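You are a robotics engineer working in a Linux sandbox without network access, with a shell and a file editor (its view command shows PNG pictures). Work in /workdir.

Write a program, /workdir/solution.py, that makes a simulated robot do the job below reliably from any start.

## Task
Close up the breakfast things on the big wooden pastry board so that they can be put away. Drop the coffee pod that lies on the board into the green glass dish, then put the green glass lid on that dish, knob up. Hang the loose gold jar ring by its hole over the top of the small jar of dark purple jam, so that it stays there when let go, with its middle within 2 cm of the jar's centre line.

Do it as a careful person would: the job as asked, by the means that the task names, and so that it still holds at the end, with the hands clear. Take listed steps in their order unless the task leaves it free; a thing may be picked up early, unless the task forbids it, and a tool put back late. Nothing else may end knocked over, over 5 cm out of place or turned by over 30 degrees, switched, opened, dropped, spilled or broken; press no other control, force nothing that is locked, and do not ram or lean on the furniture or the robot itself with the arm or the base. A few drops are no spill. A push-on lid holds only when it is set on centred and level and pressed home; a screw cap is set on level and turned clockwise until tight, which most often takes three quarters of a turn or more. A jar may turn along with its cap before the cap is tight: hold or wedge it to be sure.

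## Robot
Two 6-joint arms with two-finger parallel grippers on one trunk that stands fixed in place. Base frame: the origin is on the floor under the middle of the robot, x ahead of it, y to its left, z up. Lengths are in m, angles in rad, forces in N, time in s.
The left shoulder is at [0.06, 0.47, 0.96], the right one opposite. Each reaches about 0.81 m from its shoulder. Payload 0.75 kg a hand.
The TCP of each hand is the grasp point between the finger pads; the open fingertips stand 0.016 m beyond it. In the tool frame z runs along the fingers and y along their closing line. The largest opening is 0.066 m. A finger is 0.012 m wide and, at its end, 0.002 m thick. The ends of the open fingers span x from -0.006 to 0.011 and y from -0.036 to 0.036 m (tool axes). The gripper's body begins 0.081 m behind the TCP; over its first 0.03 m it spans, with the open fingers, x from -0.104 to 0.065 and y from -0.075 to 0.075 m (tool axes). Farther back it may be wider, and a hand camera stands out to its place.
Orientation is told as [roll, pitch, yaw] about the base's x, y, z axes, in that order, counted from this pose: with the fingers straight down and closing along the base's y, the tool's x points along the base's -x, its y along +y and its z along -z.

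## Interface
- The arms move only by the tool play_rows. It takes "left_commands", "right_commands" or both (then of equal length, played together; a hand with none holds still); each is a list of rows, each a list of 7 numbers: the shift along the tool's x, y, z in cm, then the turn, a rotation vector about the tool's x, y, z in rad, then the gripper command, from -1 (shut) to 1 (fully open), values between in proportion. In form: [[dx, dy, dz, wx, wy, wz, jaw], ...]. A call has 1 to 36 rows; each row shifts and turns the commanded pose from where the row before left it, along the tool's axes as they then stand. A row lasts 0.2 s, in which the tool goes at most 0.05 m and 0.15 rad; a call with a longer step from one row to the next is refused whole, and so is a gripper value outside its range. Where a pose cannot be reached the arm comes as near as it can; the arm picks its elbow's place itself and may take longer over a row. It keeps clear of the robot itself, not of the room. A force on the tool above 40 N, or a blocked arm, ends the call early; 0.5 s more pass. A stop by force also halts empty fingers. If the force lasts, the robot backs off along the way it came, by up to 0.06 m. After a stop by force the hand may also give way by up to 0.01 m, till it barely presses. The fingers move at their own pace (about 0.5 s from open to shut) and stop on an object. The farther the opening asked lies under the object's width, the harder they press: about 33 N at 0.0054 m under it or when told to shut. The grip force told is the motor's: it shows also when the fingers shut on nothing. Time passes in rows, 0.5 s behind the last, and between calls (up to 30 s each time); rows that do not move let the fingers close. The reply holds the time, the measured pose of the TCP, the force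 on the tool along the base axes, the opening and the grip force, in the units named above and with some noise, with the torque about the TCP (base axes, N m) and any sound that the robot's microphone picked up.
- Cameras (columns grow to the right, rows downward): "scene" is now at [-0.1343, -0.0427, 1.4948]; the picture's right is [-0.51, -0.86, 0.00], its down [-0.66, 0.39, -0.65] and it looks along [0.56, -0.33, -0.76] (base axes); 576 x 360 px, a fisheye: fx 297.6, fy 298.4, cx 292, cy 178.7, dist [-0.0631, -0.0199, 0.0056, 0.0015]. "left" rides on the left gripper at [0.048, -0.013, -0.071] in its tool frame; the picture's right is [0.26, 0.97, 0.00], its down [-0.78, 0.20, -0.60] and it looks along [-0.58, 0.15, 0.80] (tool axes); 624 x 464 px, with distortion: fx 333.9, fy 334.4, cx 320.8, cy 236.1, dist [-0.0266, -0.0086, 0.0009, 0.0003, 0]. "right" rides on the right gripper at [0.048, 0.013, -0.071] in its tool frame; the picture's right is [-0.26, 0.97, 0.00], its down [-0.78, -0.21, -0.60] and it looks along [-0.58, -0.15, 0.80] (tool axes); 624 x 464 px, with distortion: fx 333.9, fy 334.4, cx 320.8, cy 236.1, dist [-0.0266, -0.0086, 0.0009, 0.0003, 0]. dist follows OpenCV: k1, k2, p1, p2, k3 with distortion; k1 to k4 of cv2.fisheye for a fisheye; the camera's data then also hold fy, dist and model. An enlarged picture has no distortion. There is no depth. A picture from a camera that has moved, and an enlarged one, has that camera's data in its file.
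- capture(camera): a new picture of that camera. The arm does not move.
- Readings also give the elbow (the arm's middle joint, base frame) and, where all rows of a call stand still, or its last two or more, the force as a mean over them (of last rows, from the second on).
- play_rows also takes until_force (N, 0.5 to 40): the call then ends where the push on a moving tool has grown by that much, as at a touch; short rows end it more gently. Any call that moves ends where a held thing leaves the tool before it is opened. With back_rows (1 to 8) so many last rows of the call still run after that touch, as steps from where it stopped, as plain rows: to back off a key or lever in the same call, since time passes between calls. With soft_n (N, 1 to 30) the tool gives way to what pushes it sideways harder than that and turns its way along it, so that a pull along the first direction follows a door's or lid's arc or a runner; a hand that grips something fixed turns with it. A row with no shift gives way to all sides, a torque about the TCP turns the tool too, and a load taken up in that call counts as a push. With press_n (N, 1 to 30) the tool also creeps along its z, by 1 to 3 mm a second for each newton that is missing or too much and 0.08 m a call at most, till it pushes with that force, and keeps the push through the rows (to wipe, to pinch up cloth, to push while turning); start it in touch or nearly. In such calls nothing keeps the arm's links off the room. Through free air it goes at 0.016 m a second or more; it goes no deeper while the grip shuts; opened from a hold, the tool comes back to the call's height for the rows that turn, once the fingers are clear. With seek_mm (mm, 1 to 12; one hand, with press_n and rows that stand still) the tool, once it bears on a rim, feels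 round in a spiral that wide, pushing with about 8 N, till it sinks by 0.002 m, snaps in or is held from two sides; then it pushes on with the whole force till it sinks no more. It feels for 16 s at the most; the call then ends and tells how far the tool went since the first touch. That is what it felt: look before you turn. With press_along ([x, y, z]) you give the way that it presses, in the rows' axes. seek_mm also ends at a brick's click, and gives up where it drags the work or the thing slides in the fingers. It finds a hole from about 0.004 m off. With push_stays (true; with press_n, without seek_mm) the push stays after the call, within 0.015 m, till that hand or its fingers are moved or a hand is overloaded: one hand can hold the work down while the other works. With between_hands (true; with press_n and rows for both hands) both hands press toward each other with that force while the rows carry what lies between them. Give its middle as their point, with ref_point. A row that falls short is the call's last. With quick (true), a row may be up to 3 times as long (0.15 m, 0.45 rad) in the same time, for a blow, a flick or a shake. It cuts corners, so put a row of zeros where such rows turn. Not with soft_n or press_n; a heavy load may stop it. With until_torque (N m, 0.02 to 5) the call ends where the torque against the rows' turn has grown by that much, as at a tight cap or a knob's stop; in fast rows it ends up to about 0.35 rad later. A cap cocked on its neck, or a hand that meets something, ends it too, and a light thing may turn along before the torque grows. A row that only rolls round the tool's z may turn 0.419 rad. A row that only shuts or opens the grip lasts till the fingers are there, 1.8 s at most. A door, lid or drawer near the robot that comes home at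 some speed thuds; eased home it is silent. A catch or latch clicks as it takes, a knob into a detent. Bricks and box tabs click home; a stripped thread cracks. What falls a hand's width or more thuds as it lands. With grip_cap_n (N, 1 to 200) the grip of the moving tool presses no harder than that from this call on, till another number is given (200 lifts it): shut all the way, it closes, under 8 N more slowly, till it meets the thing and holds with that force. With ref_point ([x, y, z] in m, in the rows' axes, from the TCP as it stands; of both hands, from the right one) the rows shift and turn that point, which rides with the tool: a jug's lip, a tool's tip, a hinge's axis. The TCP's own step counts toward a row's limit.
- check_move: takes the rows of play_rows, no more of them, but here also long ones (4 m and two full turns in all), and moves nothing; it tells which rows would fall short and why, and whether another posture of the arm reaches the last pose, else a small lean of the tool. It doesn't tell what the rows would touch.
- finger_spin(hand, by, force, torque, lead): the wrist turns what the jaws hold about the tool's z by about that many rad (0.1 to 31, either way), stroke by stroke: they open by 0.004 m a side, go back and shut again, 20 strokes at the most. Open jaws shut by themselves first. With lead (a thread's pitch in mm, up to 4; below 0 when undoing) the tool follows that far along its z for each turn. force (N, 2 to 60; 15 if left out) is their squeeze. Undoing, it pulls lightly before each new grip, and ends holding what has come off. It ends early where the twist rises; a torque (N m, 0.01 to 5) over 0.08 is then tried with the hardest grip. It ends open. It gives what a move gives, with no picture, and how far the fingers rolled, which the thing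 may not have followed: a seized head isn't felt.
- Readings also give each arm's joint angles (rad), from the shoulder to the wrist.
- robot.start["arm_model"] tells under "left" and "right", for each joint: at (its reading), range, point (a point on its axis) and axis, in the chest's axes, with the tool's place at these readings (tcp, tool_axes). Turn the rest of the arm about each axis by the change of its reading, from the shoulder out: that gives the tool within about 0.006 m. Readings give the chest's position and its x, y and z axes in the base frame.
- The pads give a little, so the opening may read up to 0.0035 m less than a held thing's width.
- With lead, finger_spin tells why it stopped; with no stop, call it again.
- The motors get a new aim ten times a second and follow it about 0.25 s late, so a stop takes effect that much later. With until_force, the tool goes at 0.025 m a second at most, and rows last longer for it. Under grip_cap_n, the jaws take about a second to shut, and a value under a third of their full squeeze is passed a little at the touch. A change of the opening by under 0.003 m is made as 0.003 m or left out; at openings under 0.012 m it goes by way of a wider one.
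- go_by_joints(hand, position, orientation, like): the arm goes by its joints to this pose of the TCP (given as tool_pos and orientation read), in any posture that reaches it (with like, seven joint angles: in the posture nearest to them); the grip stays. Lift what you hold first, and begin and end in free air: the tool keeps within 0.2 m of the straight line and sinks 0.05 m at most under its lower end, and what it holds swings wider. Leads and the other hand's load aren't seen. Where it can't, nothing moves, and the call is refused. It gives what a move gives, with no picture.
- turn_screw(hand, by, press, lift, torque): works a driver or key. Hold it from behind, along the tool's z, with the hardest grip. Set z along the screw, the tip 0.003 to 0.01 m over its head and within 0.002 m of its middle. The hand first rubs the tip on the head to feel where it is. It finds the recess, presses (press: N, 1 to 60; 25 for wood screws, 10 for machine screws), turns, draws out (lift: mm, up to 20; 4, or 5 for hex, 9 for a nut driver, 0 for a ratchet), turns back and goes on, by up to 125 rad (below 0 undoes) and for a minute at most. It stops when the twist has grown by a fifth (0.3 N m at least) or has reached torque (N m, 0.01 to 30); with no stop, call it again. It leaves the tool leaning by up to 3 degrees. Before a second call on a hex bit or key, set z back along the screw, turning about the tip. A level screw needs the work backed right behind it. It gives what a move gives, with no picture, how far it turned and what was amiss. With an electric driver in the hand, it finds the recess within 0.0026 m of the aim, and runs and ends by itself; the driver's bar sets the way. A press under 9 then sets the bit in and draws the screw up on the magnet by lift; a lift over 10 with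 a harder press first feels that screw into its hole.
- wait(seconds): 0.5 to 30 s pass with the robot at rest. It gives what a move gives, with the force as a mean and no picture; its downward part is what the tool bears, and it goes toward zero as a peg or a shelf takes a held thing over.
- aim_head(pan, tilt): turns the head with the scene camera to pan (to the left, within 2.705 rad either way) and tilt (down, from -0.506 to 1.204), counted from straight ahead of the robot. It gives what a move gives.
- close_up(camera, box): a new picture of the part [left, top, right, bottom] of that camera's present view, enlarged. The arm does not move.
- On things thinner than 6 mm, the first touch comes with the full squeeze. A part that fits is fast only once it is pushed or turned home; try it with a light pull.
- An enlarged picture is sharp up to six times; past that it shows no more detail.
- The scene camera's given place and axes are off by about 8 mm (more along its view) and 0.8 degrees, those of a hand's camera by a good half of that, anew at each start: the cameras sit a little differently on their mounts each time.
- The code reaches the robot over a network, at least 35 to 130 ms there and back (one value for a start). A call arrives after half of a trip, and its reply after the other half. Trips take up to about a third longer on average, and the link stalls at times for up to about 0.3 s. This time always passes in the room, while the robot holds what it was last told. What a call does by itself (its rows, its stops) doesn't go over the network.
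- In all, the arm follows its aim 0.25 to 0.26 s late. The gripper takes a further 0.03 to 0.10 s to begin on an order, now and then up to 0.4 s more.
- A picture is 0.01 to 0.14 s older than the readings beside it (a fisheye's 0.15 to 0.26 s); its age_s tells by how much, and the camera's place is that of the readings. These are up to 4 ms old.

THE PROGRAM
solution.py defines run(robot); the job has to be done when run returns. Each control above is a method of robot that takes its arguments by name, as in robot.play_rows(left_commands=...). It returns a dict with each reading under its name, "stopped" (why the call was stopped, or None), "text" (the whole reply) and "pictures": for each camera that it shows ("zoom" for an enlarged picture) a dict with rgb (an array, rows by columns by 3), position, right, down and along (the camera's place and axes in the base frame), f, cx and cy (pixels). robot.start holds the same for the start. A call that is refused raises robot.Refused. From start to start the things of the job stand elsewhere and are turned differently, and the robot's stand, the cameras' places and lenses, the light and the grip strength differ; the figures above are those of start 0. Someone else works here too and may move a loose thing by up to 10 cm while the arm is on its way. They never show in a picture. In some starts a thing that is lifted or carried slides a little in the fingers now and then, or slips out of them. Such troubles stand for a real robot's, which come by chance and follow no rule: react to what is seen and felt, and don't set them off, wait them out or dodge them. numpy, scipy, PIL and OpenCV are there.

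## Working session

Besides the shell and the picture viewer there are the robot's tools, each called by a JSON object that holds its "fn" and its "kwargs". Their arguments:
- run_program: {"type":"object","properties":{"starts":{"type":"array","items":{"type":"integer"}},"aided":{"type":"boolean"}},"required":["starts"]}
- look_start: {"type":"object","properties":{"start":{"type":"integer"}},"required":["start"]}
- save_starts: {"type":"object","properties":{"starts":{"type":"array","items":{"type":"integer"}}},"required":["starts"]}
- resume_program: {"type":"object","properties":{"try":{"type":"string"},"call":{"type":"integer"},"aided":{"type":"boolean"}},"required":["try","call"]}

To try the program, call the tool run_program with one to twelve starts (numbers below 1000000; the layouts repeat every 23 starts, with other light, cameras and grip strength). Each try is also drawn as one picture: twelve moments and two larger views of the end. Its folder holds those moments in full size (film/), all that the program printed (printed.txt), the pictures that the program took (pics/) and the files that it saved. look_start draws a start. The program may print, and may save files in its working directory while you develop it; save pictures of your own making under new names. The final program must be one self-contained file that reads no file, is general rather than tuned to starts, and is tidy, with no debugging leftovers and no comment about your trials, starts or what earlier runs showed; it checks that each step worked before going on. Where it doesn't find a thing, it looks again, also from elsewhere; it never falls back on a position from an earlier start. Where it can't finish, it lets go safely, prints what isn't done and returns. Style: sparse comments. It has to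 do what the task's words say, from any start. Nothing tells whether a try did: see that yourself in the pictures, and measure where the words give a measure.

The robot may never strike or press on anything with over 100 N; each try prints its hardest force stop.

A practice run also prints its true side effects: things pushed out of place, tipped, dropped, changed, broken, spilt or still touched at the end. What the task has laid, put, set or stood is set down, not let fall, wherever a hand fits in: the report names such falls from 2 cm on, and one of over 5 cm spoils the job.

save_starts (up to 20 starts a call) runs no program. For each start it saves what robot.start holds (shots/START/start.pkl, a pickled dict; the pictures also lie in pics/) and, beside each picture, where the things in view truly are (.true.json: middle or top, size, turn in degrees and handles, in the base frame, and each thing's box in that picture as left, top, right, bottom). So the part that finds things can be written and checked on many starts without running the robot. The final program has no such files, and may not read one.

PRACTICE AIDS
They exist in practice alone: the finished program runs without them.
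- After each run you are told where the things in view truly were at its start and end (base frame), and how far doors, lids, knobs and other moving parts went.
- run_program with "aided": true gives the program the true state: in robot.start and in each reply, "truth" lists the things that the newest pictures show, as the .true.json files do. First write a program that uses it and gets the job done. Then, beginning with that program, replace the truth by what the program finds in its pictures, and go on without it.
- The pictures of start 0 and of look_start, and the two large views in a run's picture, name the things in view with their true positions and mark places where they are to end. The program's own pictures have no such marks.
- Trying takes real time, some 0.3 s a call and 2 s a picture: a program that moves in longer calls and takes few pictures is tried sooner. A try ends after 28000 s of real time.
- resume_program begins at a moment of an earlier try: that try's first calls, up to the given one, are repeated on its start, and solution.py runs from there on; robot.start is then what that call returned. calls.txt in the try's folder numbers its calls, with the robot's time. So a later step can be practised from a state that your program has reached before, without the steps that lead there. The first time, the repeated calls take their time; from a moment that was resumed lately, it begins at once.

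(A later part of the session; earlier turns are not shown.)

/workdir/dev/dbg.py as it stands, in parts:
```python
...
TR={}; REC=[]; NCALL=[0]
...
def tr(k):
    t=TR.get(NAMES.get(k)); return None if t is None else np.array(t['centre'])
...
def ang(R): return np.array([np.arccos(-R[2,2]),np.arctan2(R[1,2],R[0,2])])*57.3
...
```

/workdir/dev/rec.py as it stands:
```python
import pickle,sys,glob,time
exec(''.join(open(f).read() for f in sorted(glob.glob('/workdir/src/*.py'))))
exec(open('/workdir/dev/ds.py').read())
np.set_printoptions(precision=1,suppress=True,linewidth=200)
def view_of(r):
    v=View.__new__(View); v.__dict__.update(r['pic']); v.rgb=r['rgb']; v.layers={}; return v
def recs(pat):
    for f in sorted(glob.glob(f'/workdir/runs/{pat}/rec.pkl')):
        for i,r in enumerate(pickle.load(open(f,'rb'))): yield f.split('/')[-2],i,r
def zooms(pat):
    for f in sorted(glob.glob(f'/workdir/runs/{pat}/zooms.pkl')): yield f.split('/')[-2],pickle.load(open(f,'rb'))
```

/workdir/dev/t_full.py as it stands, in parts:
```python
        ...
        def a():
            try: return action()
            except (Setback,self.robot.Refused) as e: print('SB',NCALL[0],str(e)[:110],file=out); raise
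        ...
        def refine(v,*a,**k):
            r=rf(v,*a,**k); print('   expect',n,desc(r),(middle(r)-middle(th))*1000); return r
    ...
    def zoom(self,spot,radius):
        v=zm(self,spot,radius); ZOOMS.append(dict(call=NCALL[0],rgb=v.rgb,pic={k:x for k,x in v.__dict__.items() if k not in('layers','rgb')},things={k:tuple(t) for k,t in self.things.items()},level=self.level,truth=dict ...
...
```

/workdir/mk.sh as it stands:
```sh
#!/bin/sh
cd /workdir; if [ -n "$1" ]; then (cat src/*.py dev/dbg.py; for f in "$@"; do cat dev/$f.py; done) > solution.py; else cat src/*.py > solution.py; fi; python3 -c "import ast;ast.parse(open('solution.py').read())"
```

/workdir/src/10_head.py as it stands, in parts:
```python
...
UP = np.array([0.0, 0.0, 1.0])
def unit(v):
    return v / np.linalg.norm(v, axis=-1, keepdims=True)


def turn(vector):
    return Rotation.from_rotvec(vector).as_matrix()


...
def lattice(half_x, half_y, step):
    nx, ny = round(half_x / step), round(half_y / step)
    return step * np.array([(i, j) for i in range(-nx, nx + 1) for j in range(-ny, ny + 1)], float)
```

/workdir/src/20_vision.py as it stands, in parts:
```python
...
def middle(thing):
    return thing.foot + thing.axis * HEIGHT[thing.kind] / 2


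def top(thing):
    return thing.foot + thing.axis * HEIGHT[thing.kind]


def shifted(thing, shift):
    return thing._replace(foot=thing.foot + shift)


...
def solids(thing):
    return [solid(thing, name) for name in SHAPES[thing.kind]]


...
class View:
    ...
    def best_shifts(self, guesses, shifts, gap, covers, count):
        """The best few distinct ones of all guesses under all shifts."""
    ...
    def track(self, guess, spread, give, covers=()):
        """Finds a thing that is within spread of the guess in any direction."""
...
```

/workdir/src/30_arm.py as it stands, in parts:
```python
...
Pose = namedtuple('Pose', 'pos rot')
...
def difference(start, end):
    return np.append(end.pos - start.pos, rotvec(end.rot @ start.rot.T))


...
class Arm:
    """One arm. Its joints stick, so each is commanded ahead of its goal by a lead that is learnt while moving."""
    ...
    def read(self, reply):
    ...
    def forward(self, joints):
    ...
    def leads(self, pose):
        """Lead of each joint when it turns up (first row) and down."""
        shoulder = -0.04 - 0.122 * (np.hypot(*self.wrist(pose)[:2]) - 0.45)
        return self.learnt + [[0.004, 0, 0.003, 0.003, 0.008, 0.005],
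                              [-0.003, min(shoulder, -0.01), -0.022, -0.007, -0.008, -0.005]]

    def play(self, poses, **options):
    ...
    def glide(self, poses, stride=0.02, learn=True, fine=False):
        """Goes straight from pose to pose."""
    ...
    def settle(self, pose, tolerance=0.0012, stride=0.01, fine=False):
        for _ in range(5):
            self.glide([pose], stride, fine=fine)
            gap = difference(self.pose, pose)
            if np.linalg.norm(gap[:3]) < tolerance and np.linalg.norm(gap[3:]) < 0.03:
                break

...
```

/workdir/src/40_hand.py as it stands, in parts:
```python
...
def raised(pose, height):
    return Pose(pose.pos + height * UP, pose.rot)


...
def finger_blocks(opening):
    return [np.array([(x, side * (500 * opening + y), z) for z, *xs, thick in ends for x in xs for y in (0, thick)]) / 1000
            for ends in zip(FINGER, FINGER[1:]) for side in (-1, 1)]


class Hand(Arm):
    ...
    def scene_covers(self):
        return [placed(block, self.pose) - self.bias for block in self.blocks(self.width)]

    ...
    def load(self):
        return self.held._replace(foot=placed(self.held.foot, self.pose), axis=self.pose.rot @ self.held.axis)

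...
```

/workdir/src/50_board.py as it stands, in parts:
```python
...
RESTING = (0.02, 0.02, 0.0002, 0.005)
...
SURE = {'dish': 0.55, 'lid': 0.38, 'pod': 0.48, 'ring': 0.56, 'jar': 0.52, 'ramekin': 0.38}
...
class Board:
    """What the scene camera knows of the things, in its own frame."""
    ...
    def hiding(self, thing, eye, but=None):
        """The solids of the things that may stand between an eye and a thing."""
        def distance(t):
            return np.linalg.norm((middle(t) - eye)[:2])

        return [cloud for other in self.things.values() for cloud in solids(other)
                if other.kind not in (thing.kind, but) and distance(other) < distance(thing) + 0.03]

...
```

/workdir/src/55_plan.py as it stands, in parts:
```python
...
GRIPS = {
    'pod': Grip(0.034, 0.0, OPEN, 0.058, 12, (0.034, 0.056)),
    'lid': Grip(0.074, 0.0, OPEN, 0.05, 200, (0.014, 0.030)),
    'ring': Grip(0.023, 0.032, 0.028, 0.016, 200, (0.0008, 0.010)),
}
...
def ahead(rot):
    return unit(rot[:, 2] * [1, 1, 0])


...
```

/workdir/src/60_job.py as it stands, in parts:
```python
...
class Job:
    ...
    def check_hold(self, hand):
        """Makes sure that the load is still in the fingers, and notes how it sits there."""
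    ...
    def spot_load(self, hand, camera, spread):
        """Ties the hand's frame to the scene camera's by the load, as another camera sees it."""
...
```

```bash
cd /workdir; cat > dev/t_s7.py <<'E'
OUT=sys.stdout
def _relax(self):
    slip = difference(self.forward(self.joints)[0], self.reading)
    aim = self.forward(self.joints + self.leads(self.pose).mean(0))[0]
    self.play([Pose(aim.pos + slip[:3], turn(slip[3:]) @ aim.rot)])
Arm.relax=_relax
def _follow(self,kind,covers):
    th=self.things[kind]; v=self.zoom(middle(th),0.1); covers=covers+self.hiding(th,v.eye)
    g=v.best_shifts([th],np.pad(lattice(0.014,0.014,0.002),((0,0),(0,1))),0.002,covers,1)[0]
    s=v.refine(g,RESTING,covers)
    if s.score>0.8*SURE[kind]: self.things[kind]=s._replace(axis=UP)
    return self.things[kind]
Board.follow=_follow
GRIPS['ring']=GRIPS['ring']._replace(release=0.03)
def _seat(self,hand,spot,level,cameras):
    out=unit(np.sign(hand.held.foot[1])*level[:,1]*[1,1,0]); fw=ahead(level); F=np.array([out,fw,UP])*1000; R=0.032
    room=((finger_blocks(hand.width)[0]-hand.held.foot)@hand.held.axis).min()
    def at(tilt,aside,fore,depth):
        rot=turn(tilt*np.cross(UP,out))@level
        return Pose(spot+hand.bias+(aside*out+fore*fw)/1000+(R*np.sin(tilt)-depth/1000)*UP-rot@free.foot,rot)
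    def fmt(l):
        e=F@(l.foot-spot); a=F@l.axis*0.0573; return f"{e[0]:.0f},{e[1]:.0f},{e[2]:.0f}|{a[0]:.0f},{a[1]:.0f}"
    def T(n):
        self.check_hold(hand); l=shifted(hand.load(),-hand.bias)
        v=cameras[-1].zoom(middle(l),0.1); w=v.track(l,0.004,(0.001,0.001,0.005,0.05),hand.scene_covers()+self.board.hiding(l,v.eye,'jar'))
        r=F@(tr('ring')-tr('jar')-[0.0018,0.0012,0.054]); j=F@(tr('jar')-j0); t=TR['jar ring']['tilt']
        print(f"{n} {r[0]:.0f},{r[1]:.0f},{r[2]:.0f}|{t} e {fmt(l)} w {fmt(w)} j {j[0]:.0f},{j[1]:.0f}",file=OUT); return r[2]+32*np.sin(t/57.3)
    def go(*st): hand.glide([at(*s) for s in st],0.002,learn=False)
    print(f'w{hand.width*1000:.1f} room{room*1000:.1f} t{ang(level)[0]:.0f}',file=OUT)
    th=0.3
    for k in range(4):
        j0=tr('jar'); free=hand.held
        level=turn(np.cross(level@free.axis,UP))@level
        hand.settle(at(th,7,0,-6),0.002); self.check_hold(hand); free=hand.held
        for c in cameras: self.spot_load(hand,c,0.005)
        hand.settle(at(th,7,0,7),0.0015,0.004)
        go((th,1,0,7),(th,-2,4,7),(th,-5,-4,7),(th,-7,2,7),(th,-9,0,7)); T('P')
        go((0.1,-11,0,6),(0,-12,0,6),(0,-12,0,7)); h=T('L')
        if (k>=1 and h<-1.5) or k==3: break
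        hand.relax(); hand.glide([raised(hand.pose,0.018)],0.003,learn=False); self.check_hold(hand)
        spot=top(self.board.follow('jar',hand.scene_covers()+solids(shifted(hand.load(),-hand.bias))))
    hand.relax()
Job.seat=_seat
E
./mk.sh t_full t_seat t_s7
```

```text
(no output)
```

{"fn": "run_program", "kwargs": {"starts": [1,3,4,6,12,19], "aided": true}}

```text
start 1: the program ran to its end; ended at 197 s after 199 calls; force stops 0; side effects: none; picture: runs/051_start1/film.png
truly, at the start (base frame, m): coffee pod middle [0.421, 0.135, 0.956], turned 0.0 degrees; candy dish middle [0.441, -0.085, 0.967], turned 0.0 degrees; candy dish lid middle [0.441, -0.235, 0.983], turned 0.0 degrees; jar ring middle [0.423, 0.04, 0.942], turned 0.0 degrees; preserve jar middle [0.516, 0.03, 0.98], turned 0.0 degrees; ramekin middle [0.511, 0.145, 0.957], turned 0.0 degrees
truly, at the end (base frame, m): candy dish middle [0.441, -0.085, 0.967], turned 0.0 degrees; candy dish lid middle [0.443, -0.083, 1.049], turned 40.0 degrees; jar ring middle [0.531, 0.042, 1.031], turned -39.0 degrees; preserve jar middle [0.529, 0.041, 0.98], turned -6.0 degrees; ramekin middle [0.511, 0.145, 0.957], turned 0.0 degrees
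truly, parts that move: island top drawer slides from 0 (shut) to 410 (open) mm: 0 at the start, 0 to 0 on the way, 0 at the end
w1.4 room6.4 t46
P 4,2,3|17 e -4,-3,2|15,-4 w -5,-2,3|17,0 j -3,-0
L -7,2,0|2 e -10,-3,3|-1,-1 w -12,-2,-1|-2,-0 j -3,-0
P 3,3,2|17 e -5,-2,1|15,-4 w -7,-1,2|17,0 j -5,-1
L -3,3,0|2 e -9,0,2|-2,-1 w -10,1,1|-2,-1 j -6,-1
P 3,1,3|17 e -3,-2,2|15,-4 w -4,-1,3|17,0 j -2,0
L -1,1,-1|1 e -5,-0,1|-2,-5 w -7,2,1|-2,-2 j -4,1
P 4,-0,2|17 e -3,-4,1|15,-3 w -4,-3,1|17,0 j -2,0
L -0,0,0|3 e -4,-2,1|-3,-4 w -5,-1,0|-3,-2 j -4,0
OPENED [ 2.  1. 51.] 7
Done.

start 3: the program ran to its end; ended at 186 s after 186 calls; force stops 0; side effects: none; picture: runs/051_start3/film.png
truly, at the start (base frame, m): coffee pod middle [0.441, 0.235, 0.956], turned 0.0 degrees; candy dish middle [0.461, 0.015, 0.967], turned 0.0 degrees; candy dish lid middle [0.461, -0.135, 0.983], turned 0.0 degrees; jar ring middle [0.443, 0.14, 0.942], turned 0.0 degrees; preserve jar middle [0.536, 0.13, 0.98], turned 0.0 degrees; ramekin middle [0.531, 0.245, 0.957], turned 0.0 degrees
truly, at the end (base frame, m): candy dish middle [0.461, 0.015, 0.967], turned 0.0 degrees; candy dish lid middle [0.46, 0.012, 1.049], turned 23.0 degrees; jar ring middle [0.542, 0.132, 1.004], turned 29.0 degrees; preserve jar middle [0.54, 0.13, 0.98], turned 9.0 degrees; ramekin middle [0.531, 0.245, 0.957], turned 0.0 degrees
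truly, parts that move: island top drawer slides from 0 (shut) to 410 (open) mm: 0 at the start, 0 to 0 on the way, 0 at the end
w1.6 room5.6 t34
P 4,-2,3|17 e -4,-1,4|16,-1 w -4,-1,4|17,0 j -3,1
L -0,-3,-1|2 e -7,1,3|-1,-2 w -6,-0,1|-1,-2 j -5,2
P 3,-2,1|17 e -4,-1,1|16,2 w -4,-1,2|18,1 j -2,1
L -2,-1,-3|7 e -7,3,-2|-0,-4 w -7,1,-2|-1,-7 j -3,1
P 3,-0,2|18 e -4,0,1|18,0 w -3,-0,2|19,-0 j -2,1
L -1,-0,-5|2 e -5,2,-3|0,-1 w -5,1,-6|1,-1 j -3,1
OPENED [ 2.  2. 48.] 2
Done.

start 4: the program ran to its end; ended at 196 s after 206 calls; force stops 0; side effects: none; picture: runs/051_start4/film.png
truly, at the start (base frame, m): coffee pod middle [0.459, 0.135, 0.956], turned 0.0 degrees; candy dish middle [0.479, -0.085, 0.967], turned 0.0 degrees; candy dish lid middle [0.479, -0.235, 0.983], turned 0.0 degrees; jar ring middle [0.461, 0.04, 0.942], turned 0.0 degrees; preserve jar middle [0.554, 0.03, 0.98], turned 0.0 degrees; ramekin middle [0.549, 0.145, 0.957], turned 0.0 degrees
truly, at the end (base frame, m): candy dish middle [0.479, -0.085, 0.967], turned 0.0 degrees; candy dish lid middle [0.481, -0.083, 1.049], turned 39.0 degrees; jar ring middle [0.589, 0.048, 1.018], turned -60.0 degrees; preserve jar middle [0.565, 0.041, 0.98], turned -6.0 degrees
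truly, parts that move: island top drawer slides from 0 (shut) to 410 (open) mm: 0 at the start, 0 to 0 on the way, 0 at the end
w1.6 room7.5 t59
P 3,3,3|16 e -4,1,3|16,-0 w -3,-0,3|15,2 j -3,-2
L -5,3,0|1 e -11,0,-4|-1,-4 w -11,0,-0|-0,-0 j -4,-2
P 3,1,4|16 e -3,1,3|16,-1 w -3,1,3|16,2 j -2,1
L -6,1,0|1 e -10,0,-4|-0,-3 w -11,0,-1|0,-0 j -2,1
P 3,3,3|16 e -3,1,3|17,-0 w -3,0,3|15,3 j -3,-0
L -5,3,0|1 e -11,1,-4|-0,-3 w -11,1,-1|-0,-0 j -4,-0
P 4,2,3|16 e -6,1,3|16,-0 w -5,-0,3|14,3 j -6,-0
L -6,4,1|3 e -13,2,-4|-3,-4 w -14,1,1|-3,-2 j -6,-0
OPENED [11.  1. 45.] 35
Done.

start 6: the program ran to its end; ended at 186 s after 200 calls; force stops 0; side effects: none; picture: runs/051_start6/film.png
truly, at the start (base frame, m): coffee pod middle [0.389, 0.235, 0.956], turned 0.0 degrees; candy dish middle [0.409, 0.015, 0.967], turned 0.0 degrees; candy dish lid middle [0.409, -0.135, 0.983], turned 0.0 degrees; jar ring middle [0.391, 0.14, 0.942], turned 0.0 degrees; preserve jar middle [0.484, 0.13, 0.98], turned 0.0 degrees; ramekin middle [0.479, 0.245, 0.957], turned 0.0 degrees
truly, at the end (base frame, m): candy dish middle [0.409, 0.015, 0.967], turned 0.0 degrees; candy dish lid middle [0.408, 0.015, 1.049], turned 38.0 degrees; jar ring middle [0.5, 0.149, 1.031], turned -28.0 degrees; preserve jar middle [0.499, 0.148, 0.98], turned 5.0 degrees; ramekin middle [0.479, 0.245, 0.957], turned 0.0 degrees
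truly, parts that move: island top drawer slides from 0 (shut) to 410 (open) mm: 0 at the start, 0 to 0 on the way, 0 at the end
w1.6 room5.7 t34
P 4,-0,1|16 e -5,-0,3|16,-0 w -5,1,2|16,1 j -6,2
L -3,2,0|1 e -11,-1,-4|-1,0 w -13,1,-0|-1,0 j -7,1
P 3,1,3|16 e -4,-1,3|16,-0 w -5,0,4|16,1 j -4,-0
L -3,4,0|1 e -11,-1,-5|-1,0 w -14,2,-0|-0,0 j -6,-1
P 4,2,3|16 e -4,-0,3|16,-1 w -5,0,3|16,0 j -4,-1
L -4,5,0|1 e -11,0,-5|-0,-0 w -13,3,0|0,-0 j -6,-1
P 4,0,1|16 e -4,-0,0|17,-4 w -4,0,1|17,-2 j -4,-0
L -1,2,-3|4 e -9,-0,-7|-0,-3 w -12,2,-3|2,-1 j -6,2
OPENED [ 1.  1. 51.] 7
Done.

start 12: the program ran to its end; ended at 243 s after 255 calls; force stops 0; side effects: none; picture: runs/051_start12/film.png
truly, at the start (base frame, m): coffee pod middle [0.555, 0.226, 0.956], turned 0.0 degrees; candy dish middle [0.575, 0.006, 0.967], turned 0.0 degrees; candy dish lid middle [0.575, -0.144, 0.983], turned 0.0 degrees; jar ring middle [0.557, 0.131, 0.942], turned 0.0 degrees; preserve jar middle [0.65, 0.121, 0.98], turned 0.0 degrees
truly, at the end (base frame, m): candy dish middle [0.575, 0.006, 0.967], turned 0.0 degrees; candy dish lid middle [0.576, 0.004, 1.049], turned 13.0 degrees; jar ring middle [0.66, 0.128, 1.004], turned 37.0 degrees; preserve jar middle [0.658, 0.126, 0.98], turned 15.0 degrees
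truly, parts that move: island top drawer slides from 0 (shut) to 410 (open) mm: 0 at the start, 0 to 0 on the way, 0 at the end
SB 68 the lid has been moved
SB 95 the lid is not where it was
w1.7 room7.3 t51
P 3,1,1|16 e -2,2,0|15,-4 w -2,1,1|17,-1 j -1,0
L -1,1,-5|1 e -6,1,-8|-2,-3 w -7,0,-5|5,-0 j -3,1
P -1,2,10|16 e -5,1,8|16,-1 w -5,1,8|16,-2 j 0,0
L -8,4,1|2 e -10,3,-4|-4,-3 w -10,2,0|-1,-1 j 0,0
P 3,-0,4|17 e -4,0,3|16,-1 w -4,0,4|16,-2 j -2,1
L -0,-1,0|1 e -7,1,-5|-2,-3 w -7,-0,-2|4,-0 j -4,2
P 2,-1,2|17 e -4,0,-1|15,-4 w -4,-0,1|17,-2 j -2,1
L -1,-0,0|2 e -7,2,-5|-4,-3 w -8,2,-1|-1,-1 j -4,2
OPENED [ 2.  2. 24.] 0
Done.

start 19: the program ran to its end; ended at 198 s after 206 calls; force stops 0; side effects: none; picture: runs/051_start19/film.png
truly, at the start (base frame, m): coffee pod middle [0.555, 0.159, 0.956], turned 0.0 degrees; candy dish middle [0.575, -0.061, 0.967], turned 0.0 degrees; candy dish lid middle [0.575, -0.211, 0.983], turned 0.0 degrees; jar ring middle [0.557, 0.064, 0.942], turned 0.0 degrees; preserve jar middle [0.65, 0.054, 0.98], turned 0.0 degrees
truly, at the end (base frame, m): candy dish middle [0.575, -0.061, 0.967], turned 0.0 degrees; candy dish lid middle [0.57, -0.059, 1.049], turned 12.0 degrees; jar ring middle [0.673, -0.011, 0.942], turned -17.0 degrees; preserve jar middle [0.655, 0.059, 0.98], turned 8.0 degrees
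truly, parts that move: island top drawer slides from 0 (shut) to 410 (open) mm: 0 at the start, 0 to 0 on the way, 0 at the end
w1.4 room13.5 t59
P 4,-0,5|14 e -3,0,5|14,0 w -3,-1,5|15,1 j -2,-0
L -10,-1,-1|2 e -13,-0,-1|-3,-1 w -13,-1,-1|-2,-0 j -1,0
P 3,1,3|15 e -4,-1,4|15,0 w -4,-1,4|16,1 j -3,-1
L -1,-0,0|2 e -7,0,1|-4,-4 w -7,-0,2|-3,-1 j -5,1
P 4,1,3|16 e -3,0,3|15,1 w -3,-1,4|16,1 j -1,-0
L -5,1,0|1 e -10,2,-1|-2,-2 w -10,1,0|-2,-0 j -1,0
SB 193 the left arm was stopped: stopped in row 4 (left hand): the held thing left the tool; the commanded pose is no
OPENED [ 18. -70. -38.] 0
Done.
```

```bash
cd /workdir; python3 - <<'E'
s=open('dev/t_s7.py').read()
head=s[:s.index("    def go(*st)")]
open('dev/t_sb.py','w').write(s[:s.index("def _seat")])
open('dev/t_s8.py','w').write('''def _seat(self,hand,spot,level,cameras):
    out=unit(np.sign(hand.held.foot[1])*level[:,1]*[1,1,0]); fw=ahead(level); F=np.array([out,fw,UP])*1000; R=0.032
    def at(aside,fore,z): return Pose(spot+hand.bias+(aside*out+fore*fw+z*UP)/1000-level@free.foot,level)
    def fmt(l):
        e=F@(l.foot-spot); a=F@l.axis*0.0573; return f"{e[0]:.0f},{e[1]:.0f},{e[2]:.0f}|{a[0]:.0f},{a[1]:.0f}"
    def T(n):
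        self.check_hold(hand); l=shifted(hand.load(),-hand.bias)
        v=cameras[-1].zoom(middle(l),0.1); w=v.track(l,0.004,(0.001,0.001,0.005,0.05),hand.scene_covers()+self.board.hiding(l,v.eye,'jar'))
        r=F@(tr('ring')-tr('jar')-[0.0021,0.001,0.054]); j=F@(tr('jar')-j0); t=TR['jar ring']['tilt']
        print(f"{n} {r[0]:.0f},{r[1]:.0f},{r[2]:.0f}|{t} e {fmt(l)} w {fmt(w)} j {j[0]:.0f},{j[1]:.0f}",file=OUT); return r[2]+32*np.sin(t/57.3)
    print(f'w{hand.width*1000:.1f} t{ang(level)[0]:.0f}',file=OUT)
    for k in range(3):
        j0=tr('jar'); free=hand.held
        level=turn(np.cross(level@free.axis,UP))@level
        hand.settle(at(0,0,7),0.002); self.check_hold(hand); free=hand.held
        level=turn(np.cross(level@free.axis,UP))@level
        for c in cameras: self.spot_load(hand,c,0.005)
        hand.settle(at(0,0,4),0.0015); hand.settle(at(0,0,2),0.001,fine=True)
        if k==2:
            r=self.robot.play_rows(**{hand.side+'_commands':[[0,0,0,0,0,0,-1]]*3},press_n=4,seek_mm=4,press_along=(-UP@hand.reading.rot).tolist())
            print(r['stopped'] or r['text'][-200:],file=OUT); r['stopped']=None; hand.read(r); hand.aim=hand.reading; T('K'); break
        for half in range(3):
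            n=np.arange(6)+6*half
            hand.glide([at(3.5*np.cos(2.75*i),3.5*np.sin(2.75*i),1-0.45*i) for i in n]+[at(0,0,1-0.45*n[-1])],0.0015,learn=False,fine=True)
            h=T('R%d'%half)
            if h<-1.5: break
        hand.relax(); hand.glide([raised(hand.pose,0.016)],0.003,learn=False); self.check_hold(hand)
        spot=top(self.board.follow('jar',hand.scene_covers()+solids(shifted(hand.load(),-hand.bias))))
Job.seat=_seat
''')
E
./mk.sh t_full t_seat t_sb t_s8
```

```text
(no output)
```

{"fn": "run_program", "kwargs": {"starts": [1,3,4,19], "aided": true}}

```text
start 1: the program ran to its end; ended at 212 s after 197 calls; force stops 0; side effects: none; picture: runs/052_start1/film.png
truly, at the start (base frame, m): coffee pod middle [0.421, 0.135, 0.956], turned 0.0 degrees; candy dish middle [0.441, -0.085, 0.967], turned 0.0 degrees; candy dish lid middle [0.441, -0.235, 0.983], turned 0.0 degrees; jar ring middle [0.423, 0.04, 0.942], turned 0.0 degrees; preserve jar middle [0.516, 0.03, 0.98], turned 0.0 degrees; ramekin middle [0.511, 0.145, 0.957], turned 0.0 degrees
truly, at the end (base frame, m): candy dish middle [0.441, -0.085, 0.967], turned 0.0 degrees; candy dish lid middle [0.442, -0.085, 1.049], turned 40.0 degrees; jar ring middle [0.519, 0.027, 1.026], turned 15.0 degrees; preserve jar middle [0.516, 0.022, 0.98], turned -7.0 degrees; ramekin middle [0.511, 0.145, 0.957], turned 0.0 degrees
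truly, parts that move: island top drawer slides from 0 (shut) to 410 (open) mm: 0 at the start, 0 to 0 on the way, 0 at the end
w1.9 t42
R0 1,2,0|0 e 0,1,0|-1,-1 w -0,1,-0|-1,0 j 0,0
R1 0,-0,-5|1 e -2,-1,-5|-0,1 w -2,-1,-5|-0,1 j -1,0
R0 1,2,0|1 e 1,-5,2|2,-0 w -1,-1,-1|0,0 j 1,-1
R1 1,3,1|1 e 2,-8,4|3,-2 w 0,-5,-1|3,-2 j 1,-1
R2 0,4,1|1 e 1,-6,3|2,-3 w -0,-3,-1|1,-2 j 1,-1
stopped in row 3 (left hand): it sank and bears again, or is held from two sides; the commanded pose is now the measured one
K -2,-2,-6|14 e -3,4,-9|-4,-7 w -3,3,-9|-5,-5 j -2,4
OPENED [ 3.  5. 46.] 18
Done.

start 3: the program ran to its end; ended at 249 s after 217 calls; force stops 0; side effects: none; picture: runs/052_start3/film.png
truly, at the start (base frame, m): coffee pod middle [0.441, 0.235, 0.956], turned 0.0 degrees; candy dish middle [0.461, 0.015, 0.967], turned 0.0 degrees; candy dish lid middle [0.461, -0.135, 0.983], turned 0.0 degrees; jar ring middle [0.443, 0.14, 0.942], turned 0.0 degrees; preserve jar middle [0.536, 0.13, 0.98], turned 0.0 degrees; ramekin middle [0.531, 0.245, 0.957], turned 0.0 degrees
truly, at the end (base frame, m): candy dish middle [0.461, 0.015, 0.967], turned 0.0 degrees; candy dish lid middle [0.461, 0.012, 1.049], turned 17.0 degrees; jar ring middle [0.539, 0.13, 1.004], turned -28.0 degrees; preserve jar middle [0.537, 0.131, 0.98], turned -6.0 degrees; ramekin middle [0.531, 0.245, 0.957], turned 0.0 degrees
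truly, parts that move: island top drawer slides from 0 (shut) to 410 (open) mm: 0 at the start, 0 to 0 on the way, 0 at the end
w4.6 t36
R0 2,2,2|1 e 0,1,1|-0,-1 w 0,0,1|1,1 j 0,0
R1 2,1,-1|0 e 0,1,-1|-0,-2 w 0,0,-0|-0,-0 j 1,1
R2 1,2,-2|0 e 0,2,-2|-0,-1 w 0,1,-3|2,2 j 1,1
R0 3,3,0|1 e -1,2,-0|-1,-0 w -1,1,-0|-1,1 j 0,0
R1 1,1,-1|7 e -4,-0,-2|-1,-7 w -4,0,-2|1,-7 j -1,0
R2 1,1,-3|7 e -5,2,-4|-0,-8 w -6,1,-4|0,-7 j -3,2
ool went since the first touch: [0.0016, 0.0014, -0.0032]
chest position: [-0.0001, -0.0001, 0.9601]
chest axes: [[1.0, 0.0, 0.0002], [0.0, 1.0, 0.0], [-0.0002, 0.0, 1.0]]
head pan, tilt: [0.0, 0.749]
K 0,4,-6|2 e -4,3,-7|3,-2 w -3,2,-5|4,2 j -1,-2
OPENED [ 2. -1. 24.] 0
Done.

start 4: the program ran to its end; ended at 215 s after 201 calls; force stops 0; side effects: none; picture: runs/052_start4/film.png
truly, at the start (base frame, m): coffee pod middle [0.459, 0.135, 0.956], turned 0.0 degrees; candy dish middle [0.479, -0.085, 0.967], turned 0.0 degrees; candy dish lid middle [0.479, -0.235, 0.983], turned 0.0 degrees; jar ring middle [0.461, 0.04, 0.942], turned 0.0 degrees; preserve jar middle [0.554, 0.03, 0.98], turned 0.0 degrees; ramekin middle [0.549, 0.145, 0.957], turned 0.0 degrees
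truly, at the end (base frame, m): coffee pod middle [0.474, -0.085, 0.962], turned 9.0 degrees; candy dish middle [0.479, -0.085, 0.967], turned 0.0 degrees; candy dish lid middle [0.484, -0.083, 1.049], turned 39.0 degrees; jar ring middle [0.552, 0.027, 1.026], turned -37.0 degrees; preserve jar middle [0.547, 0.028, 0.98], turned 0.0 degrees
truly, parts that move: island top drawer slides from 0 (shut) to 410 (open) mm: 0 at the start, 0 to 0 on the way, 0 at the end
w1.6 t52
R0 3,3,1|2 e 2,-2,-0|-1,-3 w -0,0,0|-1,0 j 0,0
R1 2,1,-4|1 e 1,-2,-4|1,-4 w 1,-2,-4|-0,0 j 0,0
R0 3,2,0|3 e -0,1,-0|-0,-0 w 0,0,1|1,2 j 0,-1
R1 1,1,-3|2 e -0,-0,-3|1,-1 w -0,-1,-4|-1,1 j 2,-3
stopped in row 3 (left hand): it sank and bears again, or is held from two sides; the commanded pose is now the measured one
K -2,3,-5|10 e -4,-2,-5|-7,6 w -5,0,-6|-6,8 j -2,1
OPENED [ 5. -1. 46.] 17
Done.

start 19: the program ran to its end; ended at 227 s after 209 calls; force stops 0; side effects: none; picture: runs/052_start19/film.png
truly, at the start (base frame, m): coffee pod middle [0.555, 0.159, 0.956], turned 0.0 degrees; candy dish middle [0.575, -0.061, 0.967], turned 0.0 degrees; candy dish lid middle [0.575, -0.211, 0.983], turned 0.0 degrees; jar ring middle [0.557, 0.064, 0.942], turned 0.0 degrees; preserve jar middle [0.65, 0.054, 0.98], turned 0.0 degrees
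truly, at the end (base frame, m): candy dish middle [0.575, -0.061, 0.967], turned 0.0 degrees; candy dish lid middle [0.572, -0.06, 1.049], turned 25.0 degrees; jar ring middle [0.534, 0.092, 0.942], turned 143.0 degrees; preserve jar middle [0.643, 0.049, 0.98], turned 10.0 degrees
truly, parts that move: island top drawer slides from 0 (shut) to 410 (open) mm: 0 at the start, 0 to 0 on the way, 0 at the end
SB 61 the lid has been moved
w1.4 t59
R0 3,1,0|1 e 2,0,-4|-2,-0 w 1,-1,-2|3,3 j 0,0
R1 3,1,-5|1 e 1,-0,-12|-1,-4 w 1,0,-12|-3,-5 j 0,-1
R0 1,2,-1|1 e 1,0,-3|-1,-3 w 1,-1,-3|3,1 j 2,1
R1 1,-0,1|2 e 2,-2,-2|-3,-4 w 0,-1,1|-1,0 j 2,1
R2 3,1,-4|2 e -6,-5,-3|3,-1 w -6,-4,-5|1,1 j 0,-1
went since the first touch: [-0.0041, 0.0017, -0.0064]
chest position: [-0.0001, 0.0, 0.96]
chest axes: [[1.0, 0.0, 0.0001], [0.0, 1.0, -0.0001], [-0.0001, 0.0001, 1.0]]
head pan, tilt: [0.002, 0.749]
K 1,-2,-4|13 e 1,1,-6|-4,-15 w 1,1,-5|0,-12 j 2,1
OPENED [-16.   4.  43.] 45
Done.
```

```bash
cd /workdir; cat dev/v12.py; python3 - <<'E'
import pickle,numpy as np
for s in (1,19):
    R=pickle.load(open(f'/workdir/runs/052_start{s}/rec.pkl','rb'))
    print(s,[(i,'H' if r['pic']['dist'] is not None else ('W' if r['pic']['eye'][2]<1.4 else 'S'),round(r['found'][3],2)) for i,r in enumerate(R) if r['guess'][0]=='ring'])
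E
```

```text
exec(open('/workdir/dev/rec.py').read())
ims=[]; W=int(sys.argv[2]); C=int(sys.argv[1])
for a in sys.argv[3:]:
    pat,ix=a.split(':'); R=[r for _,_,r in recs(pat)]
    for i in ix.split(','):
        r=R[int(i)]; v=view_of(r); t=Thing(*r['found']); im=np.ascontiguousarray(r['rgb']).copy()
        for p in v.project(outline(t,v.eye,r['covers']).points): cv2.circle(im,tuple(int(x) for x in p),2,(0,255,255),-1)
        if v.axes[1,2]>0: im=im[::-1,::-1]
        im=cv2.resize(im,(W,W),interpolation=cv2.INTER_AREA); cv2.putText(im,f'{pat} {i} {t.score:.2f}',(3,14),0,0.45,(0,255,255)); ims.append(im)
while len(ims)%C: ims.append(ims[0]*0)
cv2.imwrite('/workdir/pics/a.png',np.vstack([np.hstack(ims[i:i+C]) for i in range(0,len(ims),C)])[...,::-1])
1 [(3, 'S', np.float64(0.77)), (19, 'H', np.float64(0.83)), (20, 'H', np.float64(0.85)), (21, 'H', np.float64(0.84)), (22, 'H', np.float64(0.86)), (25, 'H', np.float64(0.85)), (26, 'S', np.float64(0.74)), (27, 'W', np.float64(0.87)), (28, 'H', np.float64(0.75)), (29, 'S', np.float64(0.72)), (30, 'W', np.float64(0.82)), (31, 'H', np.float64(0.73)), (32, 'W', np.float64(0.72)), (33, 'H', np.float64(0.69)), (34, 'W', np.float64(0.69)), (35, 'H', np.float64(0.8)), (36, 'H', np.float64(0.78)), (37, 'S', np.float64(0.73)), (38, 'W', np.float64(0.8)), (39, 'H', np.float64(0.75)), (40, 'W', np.float64(0.71)), (41, 'H', np.float64(0.75)), (42, 'W', np.float64(0.53)), (43, 'H', np.float64(0.74)), (44, 'W', np.float64(0.51)), (45, 'H', np.float64(0.84)), (46, 'H', np.float64(0.78)), (47, 'S', np.float64(0.68)), (48, 'W', np.float64(0.76)), (49, 'H', np.float64(0.8)), (50, 'W', np.float64(0.66))]
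19 [(3, 'S', np.float64(0.79)), (20, 'H', np.float64(0.78)), (21, 'H', np.float64(0.84)), (22, 'H', np.float64(0.89)), (23, 'H', np.float64(0.87)), (26, 'H', np.float64(0.89)), (27, 'S', np.float64(0.75)), (28, 'W', np.float64(0.82)), (29, 'H', np.float64(0.88)), (30, 'S', np.float64(0.73)), (31, 'W', np.float64(0.72)), (32, 'H', np.float64(0.72)), (33, 'W', np.float64(0.57)), (34, 'H', np.float64(0.53)), (35, 'W', np.float64(0.55)), (36, 'H', np.float64(0.83)), (37, 'H', np.float64(0.82)), (38, 'S', np.float64(0.7)), (39, 'W', np.float64(0.72)), (40, 'H', np.float64(0.76)), (41, 'W', np.float64(0.62)), (42, 'H', np.float64(0.74)), (43, 'W', np.float64(0.64)), (44, 'H', np.float64(0.66)), (45, 'W', np.float64(0.61)), (46, 'H', np.float64(0.84)), (47, 'H', np.float64(0.89)), (48, 'S', np.float64(0.72)), (49, 'W', np.float64(0.73)), (50, 'H', np.float64(0.78)), (51, 'W', np.float64(0.58))]
```

```bash
cd /workdir; cat dev/rec.py; python3 dev/v12.py 4 330 052_start1:32,34,42,41 052_start19:33,35,45,34
```

```text
import pickle,sys,glob,time
exec(''.join(open(f).read() for f in sorted(glob.glob('/workdir/src/*.py'))))
exec(open('/workdir/dev/ds.py').read())
np.set_printoptions(precision=1,suppress=True,linewidth=200)
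def view_of(r):
    v=View.__new__(View); v.__dict__.update(r['pic']); v.rgb=r['rgb']; v.layers={}; return v
def recs(pat):
    for f in sorted(glob.glob(f'/workdir/runs/{pat}/rec.pkl')):
        for i,r in enumerate(pickle.load(open(f,'rb'))): yield f.split('/')[-2],i,r
def zooms(pat):
    for f in sorted(glob.glob(f'/workdir/runs/{pat}/zooms.pkl')): yield f.split('/')[-2],pickle.load(open(f,'rb'))
```

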